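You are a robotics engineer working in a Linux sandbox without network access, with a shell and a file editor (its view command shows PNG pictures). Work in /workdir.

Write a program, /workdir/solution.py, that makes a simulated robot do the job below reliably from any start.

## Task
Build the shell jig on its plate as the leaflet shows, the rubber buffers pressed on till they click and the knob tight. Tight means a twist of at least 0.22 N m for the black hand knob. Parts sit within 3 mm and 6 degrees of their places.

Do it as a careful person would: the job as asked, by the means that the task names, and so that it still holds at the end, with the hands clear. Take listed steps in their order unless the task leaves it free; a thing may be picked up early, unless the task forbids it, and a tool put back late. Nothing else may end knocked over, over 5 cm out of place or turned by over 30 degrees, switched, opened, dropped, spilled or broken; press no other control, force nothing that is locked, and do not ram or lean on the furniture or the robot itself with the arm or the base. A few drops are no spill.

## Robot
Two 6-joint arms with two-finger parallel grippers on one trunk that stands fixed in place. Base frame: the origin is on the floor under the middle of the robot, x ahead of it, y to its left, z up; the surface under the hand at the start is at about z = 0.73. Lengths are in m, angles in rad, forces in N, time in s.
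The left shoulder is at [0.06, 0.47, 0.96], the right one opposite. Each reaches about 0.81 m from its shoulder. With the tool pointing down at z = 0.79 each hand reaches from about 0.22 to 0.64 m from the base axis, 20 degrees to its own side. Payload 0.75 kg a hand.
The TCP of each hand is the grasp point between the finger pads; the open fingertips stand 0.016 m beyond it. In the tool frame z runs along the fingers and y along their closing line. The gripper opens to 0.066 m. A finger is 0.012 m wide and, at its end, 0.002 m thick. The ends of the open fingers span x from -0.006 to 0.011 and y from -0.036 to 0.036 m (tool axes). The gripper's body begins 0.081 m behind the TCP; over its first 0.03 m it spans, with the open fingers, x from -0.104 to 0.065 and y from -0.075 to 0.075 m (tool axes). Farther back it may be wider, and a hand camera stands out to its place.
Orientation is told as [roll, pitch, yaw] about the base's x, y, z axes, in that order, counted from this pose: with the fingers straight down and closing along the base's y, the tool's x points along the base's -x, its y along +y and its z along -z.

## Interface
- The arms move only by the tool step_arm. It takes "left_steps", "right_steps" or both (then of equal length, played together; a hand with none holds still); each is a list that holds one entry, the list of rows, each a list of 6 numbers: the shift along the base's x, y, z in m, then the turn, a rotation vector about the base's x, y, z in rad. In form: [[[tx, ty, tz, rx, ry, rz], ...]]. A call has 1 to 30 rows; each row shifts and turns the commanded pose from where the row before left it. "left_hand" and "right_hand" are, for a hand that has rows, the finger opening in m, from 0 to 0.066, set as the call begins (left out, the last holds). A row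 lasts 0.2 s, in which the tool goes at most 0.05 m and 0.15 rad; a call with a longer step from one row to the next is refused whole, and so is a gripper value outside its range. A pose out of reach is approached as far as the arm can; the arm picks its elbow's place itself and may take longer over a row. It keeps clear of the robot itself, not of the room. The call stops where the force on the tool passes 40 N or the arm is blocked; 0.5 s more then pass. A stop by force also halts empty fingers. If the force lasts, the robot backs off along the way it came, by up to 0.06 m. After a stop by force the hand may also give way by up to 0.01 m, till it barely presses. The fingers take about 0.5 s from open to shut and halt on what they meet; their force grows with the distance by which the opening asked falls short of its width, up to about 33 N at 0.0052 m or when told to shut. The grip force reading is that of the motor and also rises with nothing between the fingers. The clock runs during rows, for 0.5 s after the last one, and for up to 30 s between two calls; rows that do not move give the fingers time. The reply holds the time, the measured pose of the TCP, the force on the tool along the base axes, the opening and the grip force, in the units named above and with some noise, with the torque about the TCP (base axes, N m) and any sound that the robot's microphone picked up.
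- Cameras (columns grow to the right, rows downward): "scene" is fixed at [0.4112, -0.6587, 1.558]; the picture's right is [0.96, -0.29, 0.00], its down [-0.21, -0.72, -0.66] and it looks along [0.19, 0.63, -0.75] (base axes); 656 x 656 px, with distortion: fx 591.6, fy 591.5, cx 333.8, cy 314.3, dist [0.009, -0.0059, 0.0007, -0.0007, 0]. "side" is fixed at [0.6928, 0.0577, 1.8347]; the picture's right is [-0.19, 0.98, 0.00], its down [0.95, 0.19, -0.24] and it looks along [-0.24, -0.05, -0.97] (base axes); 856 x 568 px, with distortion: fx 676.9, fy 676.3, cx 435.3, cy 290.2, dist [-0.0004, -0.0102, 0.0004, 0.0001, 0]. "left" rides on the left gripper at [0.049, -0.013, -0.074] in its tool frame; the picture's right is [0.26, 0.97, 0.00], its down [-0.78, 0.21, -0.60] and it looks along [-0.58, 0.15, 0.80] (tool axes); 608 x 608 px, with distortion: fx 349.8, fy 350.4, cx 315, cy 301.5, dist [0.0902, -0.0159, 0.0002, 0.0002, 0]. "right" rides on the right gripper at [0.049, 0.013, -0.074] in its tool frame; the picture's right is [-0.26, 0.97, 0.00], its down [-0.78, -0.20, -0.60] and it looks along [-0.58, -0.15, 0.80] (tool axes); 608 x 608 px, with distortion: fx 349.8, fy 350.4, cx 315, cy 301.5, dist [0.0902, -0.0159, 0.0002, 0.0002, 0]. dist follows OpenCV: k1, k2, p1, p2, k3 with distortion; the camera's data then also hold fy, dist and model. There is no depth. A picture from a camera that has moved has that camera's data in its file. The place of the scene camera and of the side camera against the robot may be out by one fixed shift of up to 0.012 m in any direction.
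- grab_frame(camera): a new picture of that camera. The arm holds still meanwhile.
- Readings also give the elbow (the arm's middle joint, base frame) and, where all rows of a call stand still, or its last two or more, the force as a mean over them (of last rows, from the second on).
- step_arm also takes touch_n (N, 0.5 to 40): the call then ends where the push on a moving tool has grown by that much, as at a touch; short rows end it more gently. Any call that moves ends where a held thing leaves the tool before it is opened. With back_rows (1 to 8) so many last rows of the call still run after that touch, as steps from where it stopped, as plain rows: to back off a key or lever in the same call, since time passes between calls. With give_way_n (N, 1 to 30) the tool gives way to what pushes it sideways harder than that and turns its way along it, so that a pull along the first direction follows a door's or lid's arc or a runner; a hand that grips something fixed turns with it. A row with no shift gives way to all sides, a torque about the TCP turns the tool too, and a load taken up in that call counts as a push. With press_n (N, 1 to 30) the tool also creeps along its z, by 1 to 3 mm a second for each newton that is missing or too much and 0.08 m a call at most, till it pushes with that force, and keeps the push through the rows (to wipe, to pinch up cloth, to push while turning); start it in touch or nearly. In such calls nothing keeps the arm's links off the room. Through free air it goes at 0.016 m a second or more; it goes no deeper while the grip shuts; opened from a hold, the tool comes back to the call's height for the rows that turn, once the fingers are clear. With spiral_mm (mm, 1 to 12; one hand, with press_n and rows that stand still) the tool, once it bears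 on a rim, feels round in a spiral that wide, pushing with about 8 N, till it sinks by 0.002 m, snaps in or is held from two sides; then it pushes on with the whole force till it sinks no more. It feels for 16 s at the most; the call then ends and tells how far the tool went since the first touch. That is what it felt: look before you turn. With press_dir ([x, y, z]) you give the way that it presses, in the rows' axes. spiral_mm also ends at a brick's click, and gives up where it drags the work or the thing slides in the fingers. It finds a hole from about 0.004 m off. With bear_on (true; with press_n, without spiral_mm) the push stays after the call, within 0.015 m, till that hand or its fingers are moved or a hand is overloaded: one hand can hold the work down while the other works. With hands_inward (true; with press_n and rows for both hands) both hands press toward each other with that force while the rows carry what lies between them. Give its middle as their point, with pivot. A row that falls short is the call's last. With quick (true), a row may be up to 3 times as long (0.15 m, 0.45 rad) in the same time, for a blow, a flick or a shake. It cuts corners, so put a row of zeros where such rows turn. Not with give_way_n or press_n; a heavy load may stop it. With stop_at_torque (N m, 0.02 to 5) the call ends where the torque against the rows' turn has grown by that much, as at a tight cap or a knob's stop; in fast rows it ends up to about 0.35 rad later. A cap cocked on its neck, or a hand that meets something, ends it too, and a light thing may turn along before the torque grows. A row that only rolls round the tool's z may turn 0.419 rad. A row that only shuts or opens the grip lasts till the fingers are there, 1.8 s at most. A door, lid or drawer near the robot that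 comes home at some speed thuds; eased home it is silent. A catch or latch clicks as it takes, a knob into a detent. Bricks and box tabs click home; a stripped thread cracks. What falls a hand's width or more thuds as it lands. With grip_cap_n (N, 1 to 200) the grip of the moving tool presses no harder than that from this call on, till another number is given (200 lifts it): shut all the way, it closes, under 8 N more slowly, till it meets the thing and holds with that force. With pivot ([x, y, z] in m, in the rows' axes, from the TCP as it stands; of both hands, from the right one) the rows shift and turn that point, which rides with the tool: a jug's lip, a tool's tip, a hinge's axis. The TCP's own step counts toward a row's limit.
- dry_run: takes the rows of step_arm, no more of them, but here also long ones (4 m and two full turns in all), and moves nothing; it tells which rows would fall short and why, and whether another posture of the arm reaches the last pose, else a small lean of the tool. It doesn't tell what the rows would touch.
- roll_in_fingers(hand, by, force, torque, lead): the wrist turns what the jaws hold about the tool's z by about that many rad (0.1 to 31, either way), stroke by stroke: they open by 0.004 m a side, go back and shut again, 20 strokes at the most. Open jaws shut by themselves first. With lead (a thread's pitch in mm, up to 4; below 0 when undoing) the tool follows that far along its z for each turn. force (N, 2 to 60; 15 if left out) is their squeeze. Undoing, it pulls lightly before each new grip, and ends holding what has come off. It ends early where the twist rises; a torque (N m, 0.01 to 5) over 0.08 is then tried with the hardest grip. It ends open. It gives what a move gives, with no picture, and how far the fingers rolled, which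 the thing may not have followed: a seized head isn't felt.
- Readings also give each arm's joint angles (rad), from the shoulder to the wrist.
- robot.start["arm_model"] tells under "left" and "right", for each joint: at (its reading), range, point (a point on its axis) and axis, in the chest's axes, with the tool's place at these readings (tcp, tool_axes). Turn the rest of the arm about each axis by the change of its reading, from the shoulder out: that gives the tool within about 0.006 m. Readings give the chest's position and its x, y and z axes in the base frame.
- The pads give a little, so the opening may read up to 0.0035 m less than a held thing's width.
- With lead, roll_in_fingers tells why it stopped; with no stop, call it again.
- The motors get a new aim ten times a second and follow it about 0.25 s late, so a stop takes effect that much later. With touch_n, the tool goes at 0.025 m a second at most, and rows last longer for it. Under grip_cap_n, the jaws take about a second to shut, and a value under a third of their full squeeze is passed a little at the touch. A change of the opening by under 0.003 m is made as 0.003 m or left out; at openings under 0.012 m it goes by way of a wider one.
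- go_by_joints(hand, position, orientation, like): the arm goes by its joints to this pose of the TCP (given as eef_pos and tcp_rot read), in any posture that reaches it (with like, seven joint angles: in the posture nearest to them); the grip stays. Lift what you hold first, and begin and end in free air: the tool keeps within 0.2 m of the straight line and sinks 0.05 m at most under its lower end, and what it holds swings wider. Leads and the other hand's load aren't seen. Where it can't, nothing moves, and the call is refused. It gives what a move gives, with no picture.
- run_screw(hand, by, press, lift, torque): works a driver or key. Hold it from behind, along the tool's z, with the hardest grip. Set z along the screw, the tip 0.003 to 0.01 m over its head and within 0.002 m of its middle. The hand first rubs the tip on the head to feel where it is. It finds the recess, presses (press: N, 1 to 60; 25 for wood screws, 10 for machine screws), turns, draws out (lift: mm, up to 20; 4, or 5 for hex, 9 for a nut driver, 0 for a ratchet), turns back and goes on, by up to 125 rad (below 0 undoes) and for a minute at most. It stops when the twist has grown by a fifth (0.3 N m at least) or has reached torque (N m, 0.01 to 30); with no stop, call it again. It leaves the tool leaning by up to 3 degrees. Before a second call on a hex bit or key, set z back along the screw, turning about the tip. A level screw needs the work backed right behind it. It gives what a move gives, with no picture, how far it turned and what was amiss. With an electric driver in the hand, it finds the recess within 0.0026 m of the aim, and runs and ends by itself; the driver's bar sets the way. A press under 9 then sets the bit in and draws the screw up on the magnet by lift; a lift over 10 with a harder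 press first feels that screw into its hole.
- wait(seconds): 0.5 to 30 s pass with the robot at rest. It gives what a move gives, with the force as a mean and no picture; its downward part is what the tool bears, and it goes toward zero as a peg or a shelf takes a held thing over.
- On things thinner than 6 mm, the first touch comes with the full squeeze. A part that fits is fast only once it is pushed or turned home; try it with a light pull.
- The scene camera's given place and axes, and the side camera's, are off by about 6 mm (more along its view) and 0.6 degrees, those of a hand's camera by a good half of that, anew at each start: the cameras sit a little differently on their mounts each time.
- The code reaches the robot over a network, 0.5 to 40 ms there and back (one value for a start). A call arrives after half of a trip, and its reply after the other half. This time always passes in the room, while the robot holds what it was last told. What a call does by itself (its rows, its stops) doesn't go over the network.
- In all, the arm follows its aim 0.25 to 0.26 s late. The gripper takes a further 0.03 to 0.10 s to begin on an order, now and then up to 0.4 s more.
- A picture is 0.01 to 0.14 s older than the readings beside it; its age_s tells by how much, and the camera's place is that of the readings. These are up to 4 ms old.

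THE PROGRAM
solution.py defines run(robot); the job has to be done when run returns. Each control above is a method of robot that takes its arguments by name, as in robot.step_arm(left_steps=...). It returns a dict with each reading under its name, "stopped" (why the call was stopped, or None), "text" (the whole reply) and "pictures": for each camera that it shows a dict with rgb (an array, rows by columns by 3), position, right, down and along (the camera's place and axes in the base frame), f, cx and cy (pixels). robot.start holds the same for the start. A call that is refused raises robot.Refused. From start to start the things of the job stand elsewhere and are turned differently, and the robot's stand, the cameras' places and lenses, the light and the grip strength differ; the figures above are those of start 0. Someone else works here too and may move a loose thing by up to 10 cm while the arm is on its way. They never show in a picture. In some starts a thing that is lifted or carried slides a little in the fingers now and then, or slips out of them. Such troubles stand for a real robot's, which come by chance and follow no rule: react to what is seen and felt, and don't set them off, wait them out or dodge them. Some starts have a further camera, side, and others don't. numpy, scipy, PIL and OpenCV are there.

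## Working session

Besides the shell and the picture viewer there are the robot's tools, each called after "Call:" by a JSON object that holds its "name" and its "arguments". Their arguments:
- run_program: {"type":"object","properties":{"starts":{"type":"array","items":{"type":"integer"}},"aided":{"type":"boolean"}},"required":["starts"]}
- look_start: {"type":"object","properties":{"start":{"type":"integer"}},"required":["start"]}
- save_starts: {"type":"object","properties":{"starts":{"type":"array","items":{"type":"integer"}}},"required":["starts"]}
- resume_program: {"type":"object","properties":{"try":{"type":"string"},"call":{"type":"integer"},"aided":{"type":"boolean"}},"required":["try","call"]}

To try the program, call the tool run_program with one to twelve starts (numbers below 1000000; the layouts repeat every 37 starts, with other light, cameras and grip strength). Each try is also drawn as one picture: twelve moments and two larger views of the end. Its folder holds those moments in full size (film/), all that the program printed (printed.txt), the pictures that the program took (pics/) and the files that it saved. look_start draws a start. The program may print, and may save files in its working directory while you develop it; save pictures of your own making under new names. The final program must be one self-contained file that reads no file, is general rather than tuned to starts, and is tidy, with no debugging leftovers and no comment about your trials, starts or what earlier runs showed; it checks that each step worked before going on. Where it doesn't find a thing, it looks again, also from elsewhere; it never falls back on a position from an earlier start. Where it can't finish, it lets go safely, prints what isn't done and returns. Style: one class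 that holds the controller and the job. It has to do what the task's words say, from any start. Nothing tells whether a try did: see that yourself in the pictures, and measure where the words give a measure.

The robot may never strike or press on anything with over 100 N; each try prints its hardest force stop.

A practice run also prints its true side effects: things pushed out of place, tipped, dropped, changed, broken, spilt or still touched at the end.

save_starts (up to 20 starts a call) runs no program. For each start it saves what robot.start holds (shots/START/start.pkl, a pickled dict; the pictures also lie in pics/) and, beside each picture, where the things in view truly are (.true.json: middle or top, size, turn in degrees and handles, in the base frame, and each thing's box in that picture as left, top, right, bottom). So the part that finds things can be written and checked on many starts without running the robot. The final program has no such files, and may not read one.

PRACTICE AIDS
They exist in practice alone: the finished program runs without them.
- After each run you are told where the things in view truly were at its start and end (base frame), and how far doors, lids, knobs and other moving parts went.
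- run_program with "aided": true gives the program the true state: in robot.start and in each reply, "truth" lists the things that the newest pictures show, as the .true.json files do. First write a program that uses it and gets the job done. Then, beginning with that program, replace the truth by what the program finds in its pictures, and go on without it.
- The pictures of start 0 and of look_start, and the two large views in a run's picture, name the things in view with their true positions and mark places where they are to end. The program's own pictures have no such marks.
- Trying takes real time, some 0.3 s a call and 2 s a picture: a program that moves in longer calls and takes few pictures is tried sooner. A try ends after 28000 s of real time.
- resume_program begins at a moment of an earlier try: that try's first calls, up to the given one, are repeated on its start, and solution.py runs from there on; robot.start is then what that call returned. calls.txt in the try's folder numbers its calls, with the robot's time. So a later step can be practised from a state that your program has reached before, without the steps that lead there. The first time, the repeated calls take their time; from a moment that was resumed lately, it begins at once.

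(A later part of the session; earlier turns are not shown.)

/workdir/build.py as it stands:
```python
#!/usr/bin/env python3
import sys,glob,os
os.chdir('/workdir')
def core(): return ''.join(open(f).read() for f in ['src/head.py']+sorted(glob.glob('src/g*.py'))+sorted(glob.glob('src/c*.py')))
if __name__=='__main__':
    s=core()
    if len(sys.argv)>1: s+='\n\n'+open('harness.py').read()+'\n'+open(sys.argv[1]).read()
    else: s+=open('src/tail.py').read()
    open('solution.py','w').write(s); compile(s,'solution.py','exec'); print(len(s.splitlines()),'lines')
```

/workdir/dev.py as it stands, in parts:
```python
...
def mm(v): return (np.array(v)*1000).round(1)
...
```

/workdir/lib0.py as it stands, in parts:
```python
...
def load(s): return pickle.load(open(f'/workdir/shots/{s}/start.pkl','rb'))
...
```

```bash
cd /workdir && cat src/c4_parts.py src/c5_plan.py src/c6_handle.py harness.py e4.py
```

```text
    # ------------------------------------------------------------ finding the small parts
    def colours(self, arm, view):
        """Give a view its colour masks and edge maps. The mat's colour is taken from it if it shows enough of the mat."""
        spots = np.stack(np.meshgrid(np.arange(MAT[0] + 8, MAT[1], 8), np.arange(MAT[2] + 8, 200, 8), 0), -1)
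        spots = apply(self.board.T, spots.reshape(-1, 3) / 1000)
        pixels = project(view, spots[unit(spots - view.T[:3, 3]) @ view.T[:3, 2] > 0.6])
        u, v = pixels[in_sight(view, pixels)].astype(int).T
        seen = np.log(view.image[v, u] + 1)
        seen = seen[(np.abs(seen @ (-0.5, 1, -0.5) - 0.14) < 0.07) & (np.abs(seen @ (1, 0, -1)) < 0.25)]
        if len(seen) > 40:
            arm.mat_colour = np.exp(np.median(seen, axis=0))
        view.masks, view.maps = colour_masks(view, arm.mat_colour), edge_maps(view)

    def refit(self, view, part, spread, reach):
        """Lay a part's edges on those of a view, and judge how well its edges and its colour agree with it."""
        others = [body for body in self.bodies if body is not part]
        fit = align(view, [part], others + [part], middle(part), spread, reach)
        part.T = fit.motion @ part.T
        points = apply(part.T, part.shape.outline)
        part.shown = (in_sight(view, project(view, points)) & ~covered(view.T[:3, 3], points, others)).mean()
        inside = outline_mask(view, part)
        around = cv2.dilate(inside.view(np.uint8), np.ones((9, 9), np.uint8)) > inside
        colour = view.masks[LOOKS[part.kind][0]]
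        part.fill, spill = ((colour & area & ~view.hidden).sum() / ((area & ~view.hidden).sum() + 1)
                            for area in (inside, around))
        part.score, part.contrast = fit.score, part.fill - spill
        part.merit = fit.score + 0.2 * np.log(fit.count + 1) + 0.1 * part.contrast + 0.08 * part.rests
        return fit

    def identify(self, view, kind, way, tries=4):
        """The part of a kind that best explains what a view shows around the ray `way`."""
        eye = view.T[:3, 3]

        def laid(R, level, ray, rests=True):
            part = Record(kind=kind, shape=self.shapes[kind], T=pose(R), fixed=False, placed=False, rests=rests)
            high = self.board.T[2, 3] + level + middle(part)[2] - apply(part.T, part.shape.outline)[:, 2].min()
            part.T = pose(R, eye + ray * (high - eye[2]) / ray[2] - middle(part))
            return part

        spot = middle(laid(np.eye(3), 0, way))
        i, j, _ = self.cells(spot + np.c_[circle(0.025), np.zeros(32)])
        levels = LEVELS[np.unique(np.abs(self.ground[i, j, None] / 1000 - LEVELS).argmin(1))]
        scale = view.f[0] / ((spot - eye) @ view.T[:3, 2])
        most = 8 if kind == 'strap' else 4
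        steps = np.argwhere(np.ones((2 * most + 1,) * 2)) - most
        shifts = steps[:, None] * 0.0025 * scale
        colour = np.pad(view.masks[LOOKS[kind][0]], 1)[None]
        guesses = []
        for R, rests in ways_to_lie(kind):
            part = laid(R, levels[0], way)
            points, tangents = edge_points(view, [part], [part], 0.002 * scale)
            if len(points) > 8:
                pixels, direction = edge_directions(view, points, tangents)
                centre = project(view, middle(part)[None])
                scores = (nearness(view.maps, pixels + shifts, direction).mean(1) + 0.1 * np.log(len(points))
                          + 0.3 * nearness(colour, 0.8 * pixels + 0.2 * centre + shifts, 0).mean(1)
                          - 0.03 * (steps ** 2).sum(1) / most ** 2)
                guesses.append((scores.max(), rests, R, rays(view, centre + shifts[scores.argmax()])[0]))
        guesses.sort(key=lambda guess: -guess[0] - 0.2 * (abs(guess[2][2, 2]) > 0.99))
        found = []
        for rests, count in ((True, 1 + min(tries, 10)), (False, tries)):
            for _, _, R, ray in [guess for guess in guesses if guess[1] == rests][:count]:
                for level in levels if rests else levels[:1]:
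                    found.append(laid(R, level, ray, rests))
                    self.refit(view, found[-1], RESTING_SPREAD if rests else LEANING_SPREAD, 0.002 * scale)
        for part in sorted(found, key=lambda part: -part.merit)[:2]:
            found.append(Record(**{**vars(part), 'rests': False}))
            self.refit(view, found[-1], LEANING_SPREAD, 0.0015 * scale)
        return max(found, key=lambda part: part.merit, default=None)

    def candidates(self, view):
        """Kinds and rays of the coloured patches that nothing known explains."""
        x, y = np.meshgrid(np.arange(*SEEK_AREA[:2], 2), np.arange(*SEEK_AREA[2:], 2), indexing='ij')
        spots = np.stack([x, y, 0 * x], -1) / 1000
        eye = apply(inverse(self.board.T), view.T[:3, 3])
        raised = spots + (eye - spots) * PLATE_TOP / 1000 / eye[2]
        sight = unit(spots - eye) @ self.board.T[:3, :3].T
        pixels = project(view, apply(self.board.T, spots.reshape(-1, 3)))
        seen = in_sight(view, pixels).reshape(x.shape) & (sight @ view.T[:3, 2] > 0.6) & (sight[..., 2] < -0.55)
        u, v = (pixels.reshape(*x.shape, 2) * seen[..., None] + 0.5).astype(int).transpose(2, 0, 1)
        printed = within(PLATE_LABEL, raised, 2) | within(MAT_LABEL, spots, 2) | within((-32, 32, -62, 62), raised)
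        plate = within(PLATE, raised, 2)
        for kind, (colour, radius, _) in LOOKS.items():
            mask = view.masks[colour][v, u]
            if kind == 'pin':
                mask = np.where(plate, view.masks['uneven'][v, u] & within(PLATE, raised, -9), mask)
            for cell in patches(mask & ~printed if kind in ('pin', 'sleeve') else mask, seen, radius / 2):
                foot = apply(self.board.T, raised[cell] if plate[cell] else spots[cell]) + 0.001 * EZ
                if not covered(view.T[:3, 3], foot[None], self.bodies)[0]:
                    yield kind, sight[cell]

    def loose(self, kind=None):
        return [body for body in self.bodies if body.kind in LOOKS and kind in (None, body.kind)
                and not body.placed and all(body is not arm.held for arm in self.arms)]

    def forget(self, part):
        self.bodies = [body for body in self.bodies if body is not part]

    def survey(self, arm, view):
        """Bring the loose parts up to date with a view: follow them, forget those that are gone, add new ones."""
        self.colours(arm, view)
        for part in self.loose():
            sight = middle(part) - view.T[:3, 3]
            far = np.linalg.norm(sight)
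            if far < 0.33 and sight[2] < -0.55 * far and sight @ view.T[:3, 2] > 0.6 * far:
                self.forget(part)
                again = Record(**vars(part))
                self.refit(view, again, FOLLOWING_SPREAD[part.rests], 0.0015 * view.f[0] / far)
                if again.shown > 0.8 and is_plain(again) and far < max(0.2, part.far):
                    part.T, part.far = again.T, far
                if again.shown < 0.8 or again.fill > (0.1 if part.kind == 'pin' else 0.55):
                    self.bodies.append(part)
        for kind, way in self.candidates(view):
            part = self.identify(view, kind, way)
            if part and part.shown > 0.65 and is_plain(part) and all(
                    np.linalg.norm(middle(part) - middle(other)) > 0.013 for other in self.loose()):
                part.far = np.linalg.norm(middle(part) - view.T[:3, 3])
                self.bodies.append(part)

    def look_at(self, spot, distance, slant=0):
        """Survey a spot with the hand that has the nearer view of it. `slant` picks another side to look from."""
        for arm in sorted(self.arms, key=lambda arm: np.linalg.norm(spot - SHOULDER[arm.side])):
            swivel, lean = SLANTS[slant % len(SLANTS)]
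            T = None if arm.held else self.viewpoint(arm, spot, distance, swivel, lean)
            if T is not None:
                self.travel(arm, T)
                view = self.look(arm)
                self.survey(arm, view)
                return view
        return None

    def missing(self):
        return [kind for kind in LOOKS
                if sum(body.kind == kind for body in self.bodies) < (6 if kind == 'buffer' else 1)]

    def seek(self, kinds, near=None):
        """Look over the table, round after round from other sides, till all parts of these kinds are known."""
        spots = [apply(self.board.T, (x / 1000, y / 1000, 0)) for x, y in SEEK_SPOTS]
        if near is not None:
            spots = [np.r_[near[:2], spots[0][2]]] + sorted(spots, key=lambda spot: np.linalg.norm(spot - near))
        for slant in range(3):
            for spot in spots:
                if not set(kinds) & set(self.missing()):
                    return
                self.look_at(spot, 0.26 - 0.03 * slant, slant)

    def examine(self, part):
        """Look closely at a loose part and settle how it lies. False if it is not there."""
        for slant in range(3):
            view = self.look_at(middle(part), 0.16, slant)
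            if not any(part is body for body in self.bodies):
                return False
            if view is not None:
                self.forget(part)
                found = self.identify(view, part.kind, unit(middle(part) - view.T[:3, 3]), 60)
                self.bodies.append(part)
                if found and found.shown > 0.65 and is_plain(found):
                    part.T, part.rests = found.T, found.rests
                    if found.score > (0.5 if part.kind == 'pin' else 0.58) or slant == 2:
                        return True
        self.forget(part)
        return False

    # ------------------------------------------------------------ choosing grips
    def holds(self, part, T, rise, arms, only=None, skews=(0,), pivot=(0, 0, 0)):
        """For each arm and grip, the easiest way to hold a part that stands at T, and `rise` above that.
        The hand may be tipped sideways by one of the skews about a point of the part."""
        kind, found = part.kind, {}
        self.chart(without=part)
        skins = {spare: hand_skin((WIDTH[kind] + spare) / 1000) for spare in (12, 7)}
        upright = [T @ like for like in likenesses(kind)]
        ways = np.array([nudged(way, np.r_[unit(np.cross(way[:3, 1], EZ)) * skew, 0, 0, 0], apply(T, pivot))
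                         for way in upright for skew in skews])
        skewed = np.tile(np.abs(skews), len(upright))
        for arm, (k, grip) in product(arms, enumerate(self.grips[kind])):
            if only is not None and (arm.side, k) not in only:
                continue
            hands = ways @ grip.H
            wrists = hands[:, :3, 3] - WRIST_TO_TCP * hands[:, :3, 2] - SHOULDER[arm.side]
            far = np.maximum(np.linalg.norm(wrists, axis=1), np.linalg.norm(wrists + rise * EZ, axis=1))
            usable = (hands[:, 2, 2] < -0.55) & (np.abs(hands[:, 2, 1]) < 0.45) & (far < 0.63)
            plain = grip.cost + 2 * (1 + hands[:, 2, 2]) + 4 * np.abs(hands[:, 2, 1]) + 10 * skewed
            rough = plain + 20 * np.maximum(far - 0.58, 0) + 0.4 * (unit(wrists[:, :2]) * hands[:, :2, 0]).sum(1)
            best = Record(cost=np.inf)
            for n in sorted(np.nonzero(usable)[0], key=lambda n: rough[n]):
                if plain[n] + 1 > best.cost:
                    continue
                hand, spare, room = hands[n], 12, self.room(apply(hands[n], skins[12]))
                if room < 3 and self.room(apply(hand, skins[7])) > room + 1:
                    spare, room = 7, self.room(apply(hand, skins[7]))
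                cost = plain[n] + (spare < 12) + {-1: np.inf, 0: np.inf, 1: 4, 2: 1.8, 3: 0.7}.get(room, 0)
                if cost < best.cost:
                    cost += max(strain(self.joints(arm, shifted(hand, up * EZ))) for up in (0, rise))
                if cost < best.cost and self.room(apply(hand, skins[spare] - BACK_OFF * EZ)) > 0:
                    best = Record(cost=cost, arm=arm, H=grip.H, T=ways[n], upright=upright[n // len(skews)],
                                  opening=(WIDTH[kind] + spare) / 1000)
            if best.cost < np.inf:
                found[arm.side, k] = best
        return found


    # ------------------------------------------------------------ taking and setting
    def follow(self, view, part, spread):
        """Lay a part that is not held on its edges in a view. False if they are not there."""
        fit = align(view, [part], self.bodies, apply(part.T, part.shape.outline.mean(0)), spread, 6)
        if fit.score > 0.38:
            part.T = fit.motion @ part.T
        return fit.score > 0.38

    def pick(self, part, hold):
        arm = hold.arm
        part.T = hold.upright
        ahead = inverse(part.T) @ hold.T @ hold.H
        back = -(part.T @ ahead)[:3, 2] * BACK_OFF
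        self.set_fingers(arm, hold.opening)
        self.travel(arm, shifted(part.T @ ahead, back))
        if not self.follow(self.look(arm), part, FOLLOWING_SPREAD[part.rests]):
            raise RuntimeError('the %s is no longer where it was' % part.kind)
        self.arrive(arm, shifted(part.T @ ahead, 0.65 * back), 0.35 * back, within=0.0015)
        self.arrive(arm, part.T @ ahead, 0.3 * back, within=0.0013)
        self.set_fingers(arm, 0)
        if not -0.0045 < arm.gap - WIDTH[part.kind] / 1000 < 0.002:
            raise RuntimeError('the fingers did not close on the %s' % part.kind)
        pad = pose(p=apply(hold.H, PAD))
        off = twist_between(inverse(self.hand(arm)) @ part.T @ pad, inverse(hold.H) @ pad)
        arm.held, arm.grip = part, nudged(inverse(hold.H), off * (0, 1, 0, 1, 0, 1), PAD)
        arm.taken, arm.load, part.fixed = arm.grip, MASS.get(part.kind, 0.01), False
        self.shift(arm, 0.03 * EZ)

    def observe(self, arm):
        """Find where the hand truly is and how the part sits in it, also if that has slid."""
        if self.see_held(arm, self.look(arm)) < 0.35:
            raise RuntimeError('the %s is not to be seen in the hand' % arm.held.kind)

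    def push(self, arm, point, force, steps=3):
        """Bear down at a point with a force, little by little."""
        lead = torques(arm.side, arm.q, point, -force * EZ) / STIFFNESS
        slack = arm.q + usual_lag(arm.side, arm.q, np.sign(lead) * (np.abs(lead) > 0.002), arm.load)
        self.send(arm, [chain(arm.side, slack + lead * k / steps)[0] for k in range(1, steps + 1)], pause=2)

    def lower(self, arm, target, height, points, force, short=0.001):
        """Let a held part down to a height over its target, if need be with a push. Tells how far above it stays."""
        def left():
            return (apply(arm.held.T, points) - apply(target, points))[:, 2].mean() - height

        self.shift(arm, -left() * EZ, step=0.003 + 0.03 * left())
        for share in (0.5, 1):
            if left() > short:
                self.push(arm, apply(arm.held.T, points).mean(0), share * force)
        return left()

    def line_up(self, arm, target, height, points):
        self.arrive(arm, shifted(target, height * EZ) @ inverse(arm.grip), (HOVER - 0.002) * EZ, apply(arm.grip, points))

    def enter(self, arm, target, entry, points):
        """Lead a held part into a mouth that it meets at the height `entry`. After a miss it is looked at anew."""
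        for attempt in range(8):
            aside = 0.0006 * (attempt > 1) * (EX * np.cos(2.4 * attempt) + EY * np.sin(2.4 * attempt))
            self.line_up(arm, shifted(target, aside), entry + 0.0025, points)
            if self.lower(arm, target, entry - 0.006, points, 2.5, 0.003) < 0.003:
                return
            self.shift(arm, HOVER * EZ)
            self.observe(arm)
        raise RuntimeError('the %s does not go in' % arm.held.kind)

    def release(self, arm, opening):
        """Take the push off, open the fingers and draw them back."""
        self.drive(arm, [arm.q])
        self.set_fingers(arm, opening)
        arm.held, arm.load = None, 0.0
        self.shift(arm, -BACK_OFF * self.hand(arm)[:3, 2])

    def insert(self, place, hold):
        arm, target = hold.arm, hold.T
        self.travel(arm, shifted(target, (place.entries[0] + HOVER) * EZ) @ inverse(arm.grip))
        self.observe(arm)
        for entry in place.entries:
            if entry < place.entries[0] - 2 * HOVER:
                self.lower(arm, target, entry + HOVER, place.points, 3, 0.004)
                self.observe(arm)
            self.enter(arm, target, entry, place.points)
        if self.lower(arm, target, -0.001, place.points, 5, 0.0015) > 0.003:
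            raise RuntimeError('the %s does not go home' % place.kind)
        self.release(arm, hold.opening)
import pickle,time,traceback,copy
np.set_printoptions(linewidth=200,suppress=True)
KINDS={'long rib':'long rib','low cross rib':'low rib','tall cross rib':'tall rib','stop post':'post','heel pin':'pin','brass sleeve':'sleeve','clamp strap':'strap','rubber buffer':'buffer','black hand knob':'knob'}
LOG=open('log.txt','w')
def log(*a): print(*a,file=LOG,flush=True)
class Spy:
    def __init__(s,r): s.r=r; s.start=r.start; s.Refused=r.Refused; s.n=0; s.np=0; s.log=[]; s.truth=r.start.get('truth'); s.t0=time.time(); s.tr=0; s.things=s.start0=s.truth
    def __getattr__(s,name):
        f=getattr(s.r,name)
        def g(**k):
            t=time.time(); x=f(**k); s.tr+=time.time()-t; s.n+=1
            if name=='grab_frame': s.np+=1; s.pic=x['pictures'][k['camera']]
            if x.get('truth'): s.truth=x['truth']
            if name=='grab_frame' and k['camera']=='scene' and x.get('truth'): s.things=x['truth']
            s.log.append((name,k,{a:b for a,b in x.items() if a!='pictures'}))
            if x.get('stopped'): log('   STOPPED',s.n,x['stopped'])
            for l in x.get('text','').split('\n'):
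                if 'sound' in l.lower() or 'microphone' in l.lower(): log('   SOUND',s.n,l)
            return x
        return g
def mm(v): return str((np.array(v)*1000).round(1).tolist()).replace(',','')
def light(b):
    return Record(**{k:(v.copy() if isinstance(v,np.ndarray) else v) for k,v in vars(b).items() if k!='shape'})
class Dev(JigBuilder):
    def __init__(s,robot):
        super().__init__(Spy(robot)); s.views=[]; s.drives=[]
    def p(s,*a): log('[%d %.0fs]'%(s.robot.n,time.time()-s.robot.t0),*a)
    def picture(s,camera):
        v=super().picture(camera); v.n=len(s.views); v.cam=camera; v.call=s.robot.n; v.truth=s.robot.truth; s.flush(); s.views.append(v)
        cv2.imwrite('im%03d.png'%v.n,s.robot.pic['rgb'][...,::-1]); return v
    def flush(s):
        if s.views and not hasattr(s.views[-1],'bodies'): s.note(s.views[-1])
        for v in s.views[:-4]: v.image=v.masks=v.maps=None
    def note(s,v):
        v.bodies=[light(b) for b in s.bodies]
        for a in s.arms:
            if a.side==v.cam and a.mount is not None: v.hand=s.hand(a); v.gap=a.gap; v.q=a.q.copy(); v.load=a.load; v.mount=a.mount
    def look(s,arm):
        T=s.hand(arm); v=super().look(arm); d=twist_between(s.hand(arm),T); s.p('look',arm.side,'im',v.n,'score %.2f'%v.score,'corr',mm(d)); return v
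    def see_held(s,arm,view):
        g=arm.grip.copy(); T=arm.held.T.copy(); r=super().see_held(arm,view); s.p('  held','%.2f'%r,'grip',mm(twist_between(arm.grip@pose(p=apply(inverse(g),PAD)),g@pose(p=apply(inverse(g),PAD))))); return r
    def follow(s,view,part,spread):
        T=part.T.copy(); r=super().follow(view,part,spread); s.p('  follow',part.kind,r,mm(twist_between(part.T,T))); return r
    def lower(s,arm,target,height,*a,**k):
        n=s.robot.n; r=super().lower(arm,target,height,*a,**k); s.p('  lower to',mm(height),'left',mm(r),'calls',s.robot.n-n,'off',mm(twist_between(arm.held.T,shifted(target,height*EZ)))); return r
    def send(s,arm,*a,**k):
        s.flush(); return super().send(arm,*a,**k)
    def drive(s,arm,path,**k):
        q0=arm.q.copy(); super().drive(arm,path,**k)
        s.drives.append(Record(side=arm.side,n=s.robot.n,q0=q0,goal=path[-1],q=arm.q.copy(),aim=joints_for(arm.side,arm.aim),trim=arm.trim.copy(),way=arm.way,load=arm.load,k=k,rows=len(path),F=s.reading[arm.side+'_contact_force'],M=s.reading[arm.side+'_moment']))
    def arrive(s,arm,T,*a,**k):
        n=s.robot.n; d0=twist_between(s.hand(arm),T); super().arrive(arm,T,*a,**k); s.p('  arrive',s.robot.n-n,'to',mm(twist_between(s.hand(arm),T)))
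    def true_things(s):
        th=s.robot.things; lo=[t for t in s.robot.start0 if t['name']=='tall cross rib'][0]['centre']; O=np.array([lo[0]+0.01,lo[1]-0.259,0.742])
        return [Record(kind=KINDS[t['name']],c=apply(s.board.T,np.array(t['centre'])-O),raw=t) for t in th if t['name'] in KINDS]
    def dump(s):
        s.flush()
        pickle.dump(dict(views=[{k:x for k,x in vars(v).items() if k not in('image','hidden','masks','maps')} for v in s.views],drives=s.drives,log=s.robot.log,errors=[a.error for a in s.arms]),open('dev.pkl','wb'))
        print('real %.0f s, of it robot %.0f s, calls %d, pictures %d, sim %.0f s'%(time.time()-s.robot.t0,s.robot.tr,s.robot.n,s.robot.np,s.reading['time_s']))
    def checkpoint(s,name):
        st={k:v for k,v in vars(s).items() if k not in('robot','shapes','grips','map','views','drives','reading')}
        sh=[b.shape for b in s.bodies]
        for b in s.bodies: b.shape=None
        pickle.dump(st,open('ck_%s.pkl'%name,'wb'))
        for b,x in zip(s.bodies,sh): b.shape=x
        s.p('CHECKPOINT',name)
    def restore(s,data):
        vars(s).update(pickle.loads(data))
        for b in s.bodies: b.shape=s.shapes[b.kind]
        s.read(s.robot.start)
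def run(robot):
    b=Dev(robot)
    try: main(b)
    except Exception as e: traceback.print_exc(file=LOG); print('EXC',repr(e))
    b.dump()
def setup(b):
    for a in b.arms: b.find_mount(a)
    b.start_arms()
    b.p('board',b.find_board(b.picture('scene')),b.board.T[:3,3])
    for a in b.arms: b.calibrate(a)
    b.places=leaflet()
    b.checkpoint('cal')
def main(b):
    setup(b)
    ribs=b.bodies[1:6]; L,R=b.arms
    for k,pl in zip((3,4,1,0,2),b.places):
        part=ribs[k]; G=b.board.T@pl.T; part.rests=True
        B=b.holds(part,G,pl.entries[0]+0.01,[L]); A=b.holds(part,part.T,0.04,[L],B)
        k=min(A,key=lambda k:A[k].cost+B[k].cost); b.p(part.kind,'pad',mm(apply(A[k].H,PAD)),'lean',np.degrees(np.arccos(-A[k].H[2,2])).round())
        b.pick(part,A[k]); b.p('gap',L.gap,b.reading['left_gripper_force'])
        b.insert(pl,B[k]); part.T=B[k].T; pl.part=part
        b.follow(b.look(L),part,FOLLOWING_SPREAD[True]); part.fixed=part.placed=True
        b.checkpoint('rib%d'%sum(r.placed for r in ribs))
```

```bash
cd /workdir && cat dev.py sh.py e5.py; cat shots/0/pics/000_scene.true.json 2>/dev/null | head -c 5000; ls shots/0 shots/0/pics; nproc; free -g
```

```text
import pickle,glob,time,sys
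import build
exec(build.core())
from lib0 import save,tile,pk,load,truth
np.set_printoptions(linewidth=200,suppress=True)
def mm(v): return (np.array(v)*1000).round(1)
def readq(r,h): return np.array(r[h+'_joint angles'])[[0,1,3,4,5,6]]*MIRROR[h]
def zoom(v,c,half,n=400,S=None,up=None,only=None):
    "virtual camera from the same eye looking at c; half = half width (m) at c"
    z=unit(c-v.T[:3,3]); u=EZ if up is None else np.array(up,float); x=unit(np.cross(z,u)); y=np.cross(z,x)
    g=(np.arange(n)+0.5-n/2)/(n/2)*half; P=c+g[None,:,None]*x+g[:,None,None]*y
    uv=project(v,P.reshape(-1,3)).reshape(n,n,2).astype(np.float32)
    im=np.clip(cv2.remap(v.image,uv[...,0],uv[...,1],cv2.INTER_CUBIC),0,255).astype(np.uint8)
    d=np.linalg.norm(c-v.T[:3,3])
    for b in only or S or []:
        k=visible_edges(v,b,S,2); Q=apply(b.T,b.shape.point[k])-v.T[:3,3]
        for q in Q:
            u=np.array([q@x,q@y])/(q@z)*d/half*n/2+n/2-0.5
            if abs(u-n/2).max()<n/2: cv2.circle(im,tuple((u*16).astype(int)),14,(255,0,0),-1,cv2.LINE_AA,4)
    return im
def label(im,t):
    im=np.ascontiguousarray(im); cv2.putText(im,str(t),(3,14),0,0.5,(0,0,255),1); return im
_K={}
def shapes():
    if not _K: _K.update(kit_shapes())
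    return _K
def rundir(r): return sorted(glob.glob('/workdir/runs/%03d_*'%r))[0] if isinstance(r,int) else r
def getview(r,n,D=None):
    d=rundir(r); D=D or pk(d+'/dev.pkl'); v=Record(**D['views'][n])
    v.rgb=cv2.imread(d+'/im%03d.png'%n)[...,::-1].copy(); v.image=cv2.GaussianBlur(v.rgb.astype(np.float32),(0,0),0.6); v.hidden=np.zeros(v.image.shape[:2],bool)
    if hasattr(v,'hand'): v.hidden=hand_mask(v,v.T@inverse(v.mount),v.gap)
    for b in v.bodies: b.shape=shapes()[b.kind]
    return v
def overlay(v,S=None,sc=1):
    S=S or v.bodies; im=cv2.resize(np.clip(v.image,0,255).astype(np.uint8),None,fx=sc,fy=sc,interpolation=cv2.INTER_CUBIC)
    for b in S:
        k=visible_edges(v,b,S,4)
        if not len(k): continue
        P=apply(b.T,b.shape.point[k]); off,_,tr=match_edges(v,P,b.shape.tangent[k]@b.T[:3,:3].T,1)
        for u,t in zip(project(v,P),tr): cv2.circle(im,tuple((((u+0.5)*sc-0.5)*16).astype(int)),14,(0,90,255) if t>0.3 else (255,0,0),-1,cv2.LINE_AA,4)
    return label(im[::-1,::-1].copy() if getattr(v,'cam','') in SHOULDER else im,getattr(v,'n',''))
def offline(v):
    b=JigBuilder.__new__(JigBuilder); b.shapes=shapes(); b.bodies=list(v.bodies); b.board=b.bodies[0]; b.chart_ground()
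    b.arms=[Record(side=s,held=None,mat_colour=np.array([115.,134,123])) for s in SHOULDER]; b.left,b.right=b.arms; return b
def mock(O):
    class R: start=load(0)
    b=JigBuilder(R); b.lay_out(pose(p=(O[0],O[1],0.742))); b.chart_ground(); return b
def show(h,b):
    T=h.T@h.H; R=T[:3,:3]; pad=mm(apply(h.H,PAD))
    return '%s cost %.1f pad %s lean %.0f skew %.0f cam %s heading %.0f open %.0f q %s'%(h.arm.side,h.cost,pad,np.degrees(np.arccos(-R[2,2])),np.degrees(np.arcsin(R[2,1])),'under' if R[2,0]<=0 else 'over',np.degrees(np.arctan2(-R[1,0],-R[0,0])),h.opening*1000,b.joints(h.arm,T).round(2))
# sh.py rundir list-of-views [scale]
from dev import *
r=[d for d in sorted(glob.glob('runs/*')) if d.endswith(sys.argv[1])][-1] if not sys.argv[1].startswith('runs') else sys.argv[1]
D=pk(r+'/dev.pkl'); ns=eval(sys.argv[2]); ns=[n if n>=0 else len(D['views'])+n for n in ns]
ims=[overlay(getview(r,n,D)) for n in ns]; sz=int(sys.argv[3]) if len(sys.argv)>3 else 608
save('a',tile(ims,min(len(ims),1900//sz),(sz,sz)))
def band(side,q,load=0): return FRICTION+LOAD_FRICTION*np.abs(weight_torques(side,q,load))
def main(b):
    b.start_arms(); rng=np.random.default_rng(1); out=[]
    for arm,p,lean in ((b.left,(0.52,0.03,0.90),0.45),(b.right,(0.48,-0.2,0.86),0.1)):
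        p=np.array(p); T=pose(tool_axes(heading_to(arm.side,p),lean,0.5),p); g=joints_for(arm.side,T); B=band(arm.side,g)
        b.drive(arm,b.swing(arm,arm.q,g)); c=g+usual_lag(arm.side,g,0,0)
        fk=lambda q: chain(arm.side,q)[0]
        for m in range(6):
            for k in range(8):
                s=rng.choice([-1,1],6)
                if m<5: b.send(arm,[fk(c+s*(B+0.006))])
                q0=arm.q.copy()
                if m==0: b.drive(arm,[g])
                if m==1: b.send(arm,[fk(c+(-1)**i*a*B) for i,a in enumerate(np.linspace(2,0.6,8))])
                if m==2: b.send(arm,[fk(c+(-1)**i*a*B) for i,a in enumerate(np.linspace(1.6,0.6,6)) for _ in range(2)]+[fk(c)])
                if m==3: b.send(arm,[fk(c+(-1)**i*a*B) for i,a in enumerate(np.linspace(3.5,0.8,12))]+[fk(c)])
                if m==4: b.send(arm,[fk(c+(-1)**i*a*B) for i,a in enumerate(np.linspace(2.2,0.6,9)) for _ in range(2)]+[fk(c)])
                if m==5:
                    up=joints_for(arm.side,shifted(T,0.012*EZ)); w=np.sign(g-up)*(np.abs(g-up)>0.002)
                    b.send(arm,[fk(up+c-g-w*B)]*2+[fk(up+(g-up)*t+c-g+w*B) for t in (0.25,0.5,0.75,1)])
                out.append((arm.side,m,s,q0,arm.q.copy(),g,B))
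        b.drive(arm,b.swing(arm,arm.q,joints_for(arm.side,b.park_pose(arm))))
    pickle.dump(out,open('out.pkl','wb'))
{"time_s": 0.0, "things": [{"name": "long rib", "centre": [0.51, 0.418, 0.812], "size": [0.242, 0.012, 0.141], "yaw": 0.0, "tilt": 0, "foot_top_z": [0.742, 0.883], "box": [181, 140, 290, 189]}, {"name": "long rib", "centre": [0.51, 0.375, 0.812], "size": [0.242, 0.012, 0.141], "yaw": 0.0, "tilt": 0, "foot_top_z": [0.742, 0.883], "box": [188, 151, 297, 203]}, {"name": "low cross rib", "centre": [0.51, 0.332, 0.8], "size": [0.17, 0.012, 0.117], "yaw": 0.0, "tilt": 0, "foot_top_z": [0.742, 0.859], "box": [206, 173, 276, 205]}, {"name": "tall cross rib", "centre": [0.51, 0.289, 0.809], "size": [0.196, 0.012, 0.135], "yaw": 0.0, "tilt": 0, "foot_top_z": [0.742, 0.877], "box": [200, 179, 297, 246]}, {"name": "low cross rib", "centre": [0.51, 0.246, 0.8], "size": [0.17, 0.012, 0.117], "yaw": 0.0, "tilt": 0, "foot_top_z": [0.742, 0.859], "box": [211, 199, 295, 259]}, {"name": "stop post", "centre": [0.359, -0.191, 0.762], "size": [0.02, 0.02, 0.04], "yaw": -9.0, "tilt": 0, "foot_top_z": [0.742, 0.782], "box": [204, 438, 221, 459]}, {"name": "heel pin", "centre": [0.369, -0.122, 0.761], "size": [0.014, 0.014, 0.038], "yaw": -128.0, "tilt": 0, "foot_top_z": [0.742, 0.78], "box": [206, 402, 217, 419]}, {"name": "brass sleeve", "centre": [0.445, -0.306, 0.751], "size": [0.018, 0.018, 0.018], "yaw": 33.0, "tilt": 0, "foot_top_z": [0.742, 0.76], "box": [282, 501, 295, 518]}, {"name": "clamp strap", "centre": [0.369, -0.005, 0.748], "size": [0.073, 0.026, 0.012], "yaw": 98.0, "tilt": 0, "foot_top_z": [0.742, 0.754], "box": [189, 339, 216, 379]}, {"name": "rubber buffer", "centre": [0.521, -0.393, 0.74], "size": [0.02, 0.02, 0.017], "yaw": 179.0, "tilt": 86, "foot_top_z":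 [0.726, 0.753], "box": [351, 548, 368, 566]}, {"name": "rubber buffer", "centre": [0.356, -0.341, 0.75], "size": [0.02, 0.02, 0.017], "yaw": -5.0, "tilt": 0, "foot_top_z": [0.742, 0.759], "box": [221, 544, 238, 563]}, {"name": "rubber buffer", "centre": [0.401, -0.386, 0.74], "size": [0.02, 0.02, 0.017], "yaw": 180.0, "tilt": 90, "foot_top_z": [0.726, 0.754], "box": [262, 570, 279, 588]}, {"name": "rubber buffer", "centre": [0.554, -0.294, 0.75], "size": [0.02, 0.02, 0.017], "yaw": 164.0, "tilt": 0, "foot_top_z": [0.742, 0.759], "box": [352, 472, 366, 490]}, {"name": "rubber buffer", "centre": [0.4, -0.274, 0.75], "size": [0.02, 0.02, 0.017], "yaw": 18.0, "tilt": 0, "foot_top_z": [0.742, 0.759], "box": [244, 489, 260, 507]}, {"name": "rubber buffer", "centre": [0.596, -0.304, 0.752], "size": [0.02, 0.02, 0.017], "yaw": -67.0, "tilt": 1, "foot_top_z": [0.743, 0.761], "box": [382, 470, 397, 488]}, {"name": "black hand knob", "centre": [0.571, -0.218, 0.754], "size": [0.038, 0.036, 0.024], "yaw": 136.0, "tilt": 0, "foot_top_z": [0.742, 0.766], "box": [341, 417, 366, 443]}]}shots/0:
pics
start.pkl

shots/0/pics:
000_left.json
000_left.png
000_left.true.json
000_right.json
000_right.png
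000_right.true.json
000_scene.json
000_scene.png
000_scene.true.json
000_side.json
000_side.png
000_side.true.json
2
               total        used        free      shared  buff/cache   available
Mem:               3           0           3           0           0           3
Swap:              0           0           0
```

View /workdir/start0/pics/000_scene.png

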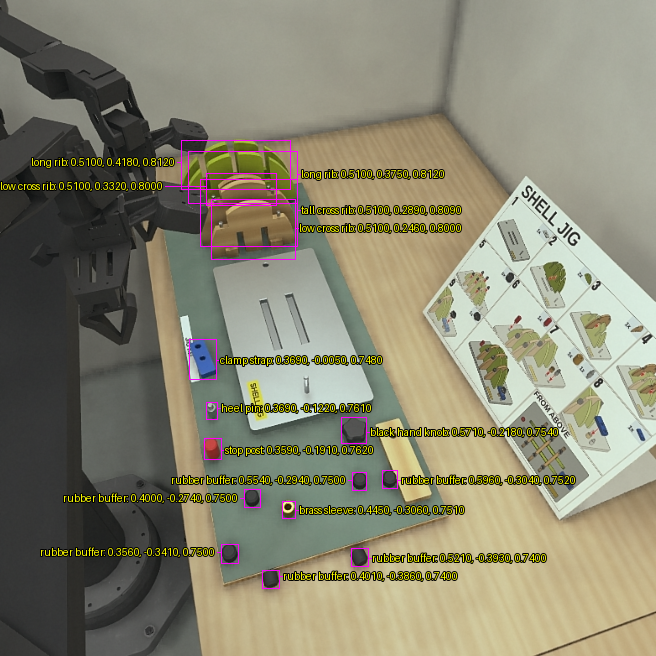

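```bash
cd /workdir && cat lib0.py | head -30; cat > t.py <<'E'
from dev import *
import json
for s in range(37):
    th=json.load(open('shots/%d/pics/000_scene.true.json'%s))['things']
    lo=[t for t in th if t['name']=='tall cross rib'][0]['centre']; O=np.array([lo[0]+0.01,lo[1]-0.259,0.742])
    out=[]
    for t in th:
        if 'rib' in t['name']: continue
        c=mm(np.array(t['centre'])-O)
        if c[0]>-112 and c[1]>-215: out.append('%s%s t%d'%(t['name'].split()[-1],c.round().astype(int).tolist(),t['tilt']))
    print(s,O[:2].round(2),len(th),' '.join(out))
E
python3 t.py
```

```text
import pickle, json, glob, numpy as np, cv2
def load(s): return pickle.load(open(f'/workdir/shots/{s}/start.pkl','rb'))
def truth(s):
    out=[]
    for f in sorted(glob.glob(f'/workdir/shots/{s}/pics/*.true.json')):
        for t in json.load(open(f))['things']:
            if not any(o['name']==t['name'] and np.allclose(o['centre'],t['centre'],atol=0.002) for o in out): out.append(t)
    return out
def save(n,rgb): cv2.imwrite(f'/workdir/v/{n}.png',cv2.cvtColor(np.ascontiguousarray(rgb),cv2.COLOR_RGB2BGR))
def tile(ims,nc,sz=None):
    if sz: ims=[cv2.resize(i,sz,interpolation=cv2.INTER_AREA) for i in ims]
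    while len(ims)%nc: ims.append(np.zeros_like(ims[0]))
    return np.vstack([np.hstack(ims[i:i+nc]) for i in range(0,len(ims),nc)])
def K(p): return np.array([[p['f'],0,p['cx']],[0,p.get('fy',p['f']),p['cy']],[0,0,1]])
def Rc(p):
    R=np.array([p['right'],p['down'],p['along']]).T
    u,_,vt=np.linalg.svd(R); return u@vt
def ray(p,uv):
    x=cv2.undistortPoints(np.array(uv,float).reshape(-1,1,2),K(p),np.array(p['dist'],float)).reshape(-1,2)
    return (Rc(p)@np.c_[x,np.ones(len(x))].T).T
def onz(p,uv,z):
    d=ray(p,uv); o=np.array(p['position']); return o+d*((z-o[2])/d[:,2])[:,None]
def proj(p,X):
    X=(np.array(X,float).reshape(-1,3)-p['position'])@Rc(p)
    return cv2.projectPoints(X,np.zeros(3),np.zeros(3),K(p),np.array(p['dist'],float))[0].reshape(-1,2)
def tri(ps,uvs):
    A=np.zeros((3,3));b=np.zeros(3)
    for p,uv in zip(ps,uvs):
        d=ray(p,uv)[0]; d/=np.linalg.norm(d); M=np.eye(3)-np.outer(d,d); A+=M; b+=M@p['position']
    return np.linalg.solve(A,b)
0 [0.52 0.03] 16 
1 [0.47 0.03] 16 post[125, -50, 20] t0 pin[123, -198, 19] t0
2 [0.52 0.08] 16 buffer[134, 1, 8] t0
3 [0.52 0.03] 16 sleeve[123, -202, 9] t0
4 [0.52 0.03] 16 
5 [0.47 0.03] 16 post[126, -142, 20] t0
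6 [0.52 0.03] 16 
7 [0.52 0.03] 16 
8 [0.52 0.03] 16 
9 [0.52 0.03] 16 
10 [0.42 0.08] 16 
11 [0.52 0.03] 16 buffer[130, -144, 8] t0
12 [0.52 0.03] 16 
13 [0.52 0.03] 16 
14 [0.52 0.08] 16 
15 [0.52 0.03] 16 
16 [0.52 0.03] 16 buffer[124, -107, 8] t0
17 [0.47 0.13] 16 
18 [0.52 0.03] 16 buffer[127, -201, 8] t0
19 [0.42 0.13] 16 
20 [0.42 0.03] 16 buffer[128, 31, 8] t0
21 [0.52 0.03] 16 
22 [0.42 0.08] 16 
23 [0.47 0.13] 16 
24 [0.42 0.03] 16 sleeve[125, -178, 9] t0 buffer[151, -25, -4] t0
25 [0.52 0.03] 16 
26 [0.52 0.03] 16 
27 [0.52 0.13] 16 sleeve[130, -207, 9] t0
28 [0.42 0.03] 16 
29 [0.47 0.13] 16 
30 [0.42 0.03] 16 sleeve[161, -10, -4] t90
31 [0.52 0.08] 16 
32 [0.47 0.13] 16 post[132, -57, 20] t0
33 [0.42 0.03] 16 pin[128, -114, 19] t0
34 [0.42 0.13] 16 pin[149, -48, 7] t0
35 [0.52 0.03] 16 
36 [0.42 0.03] 16 
```

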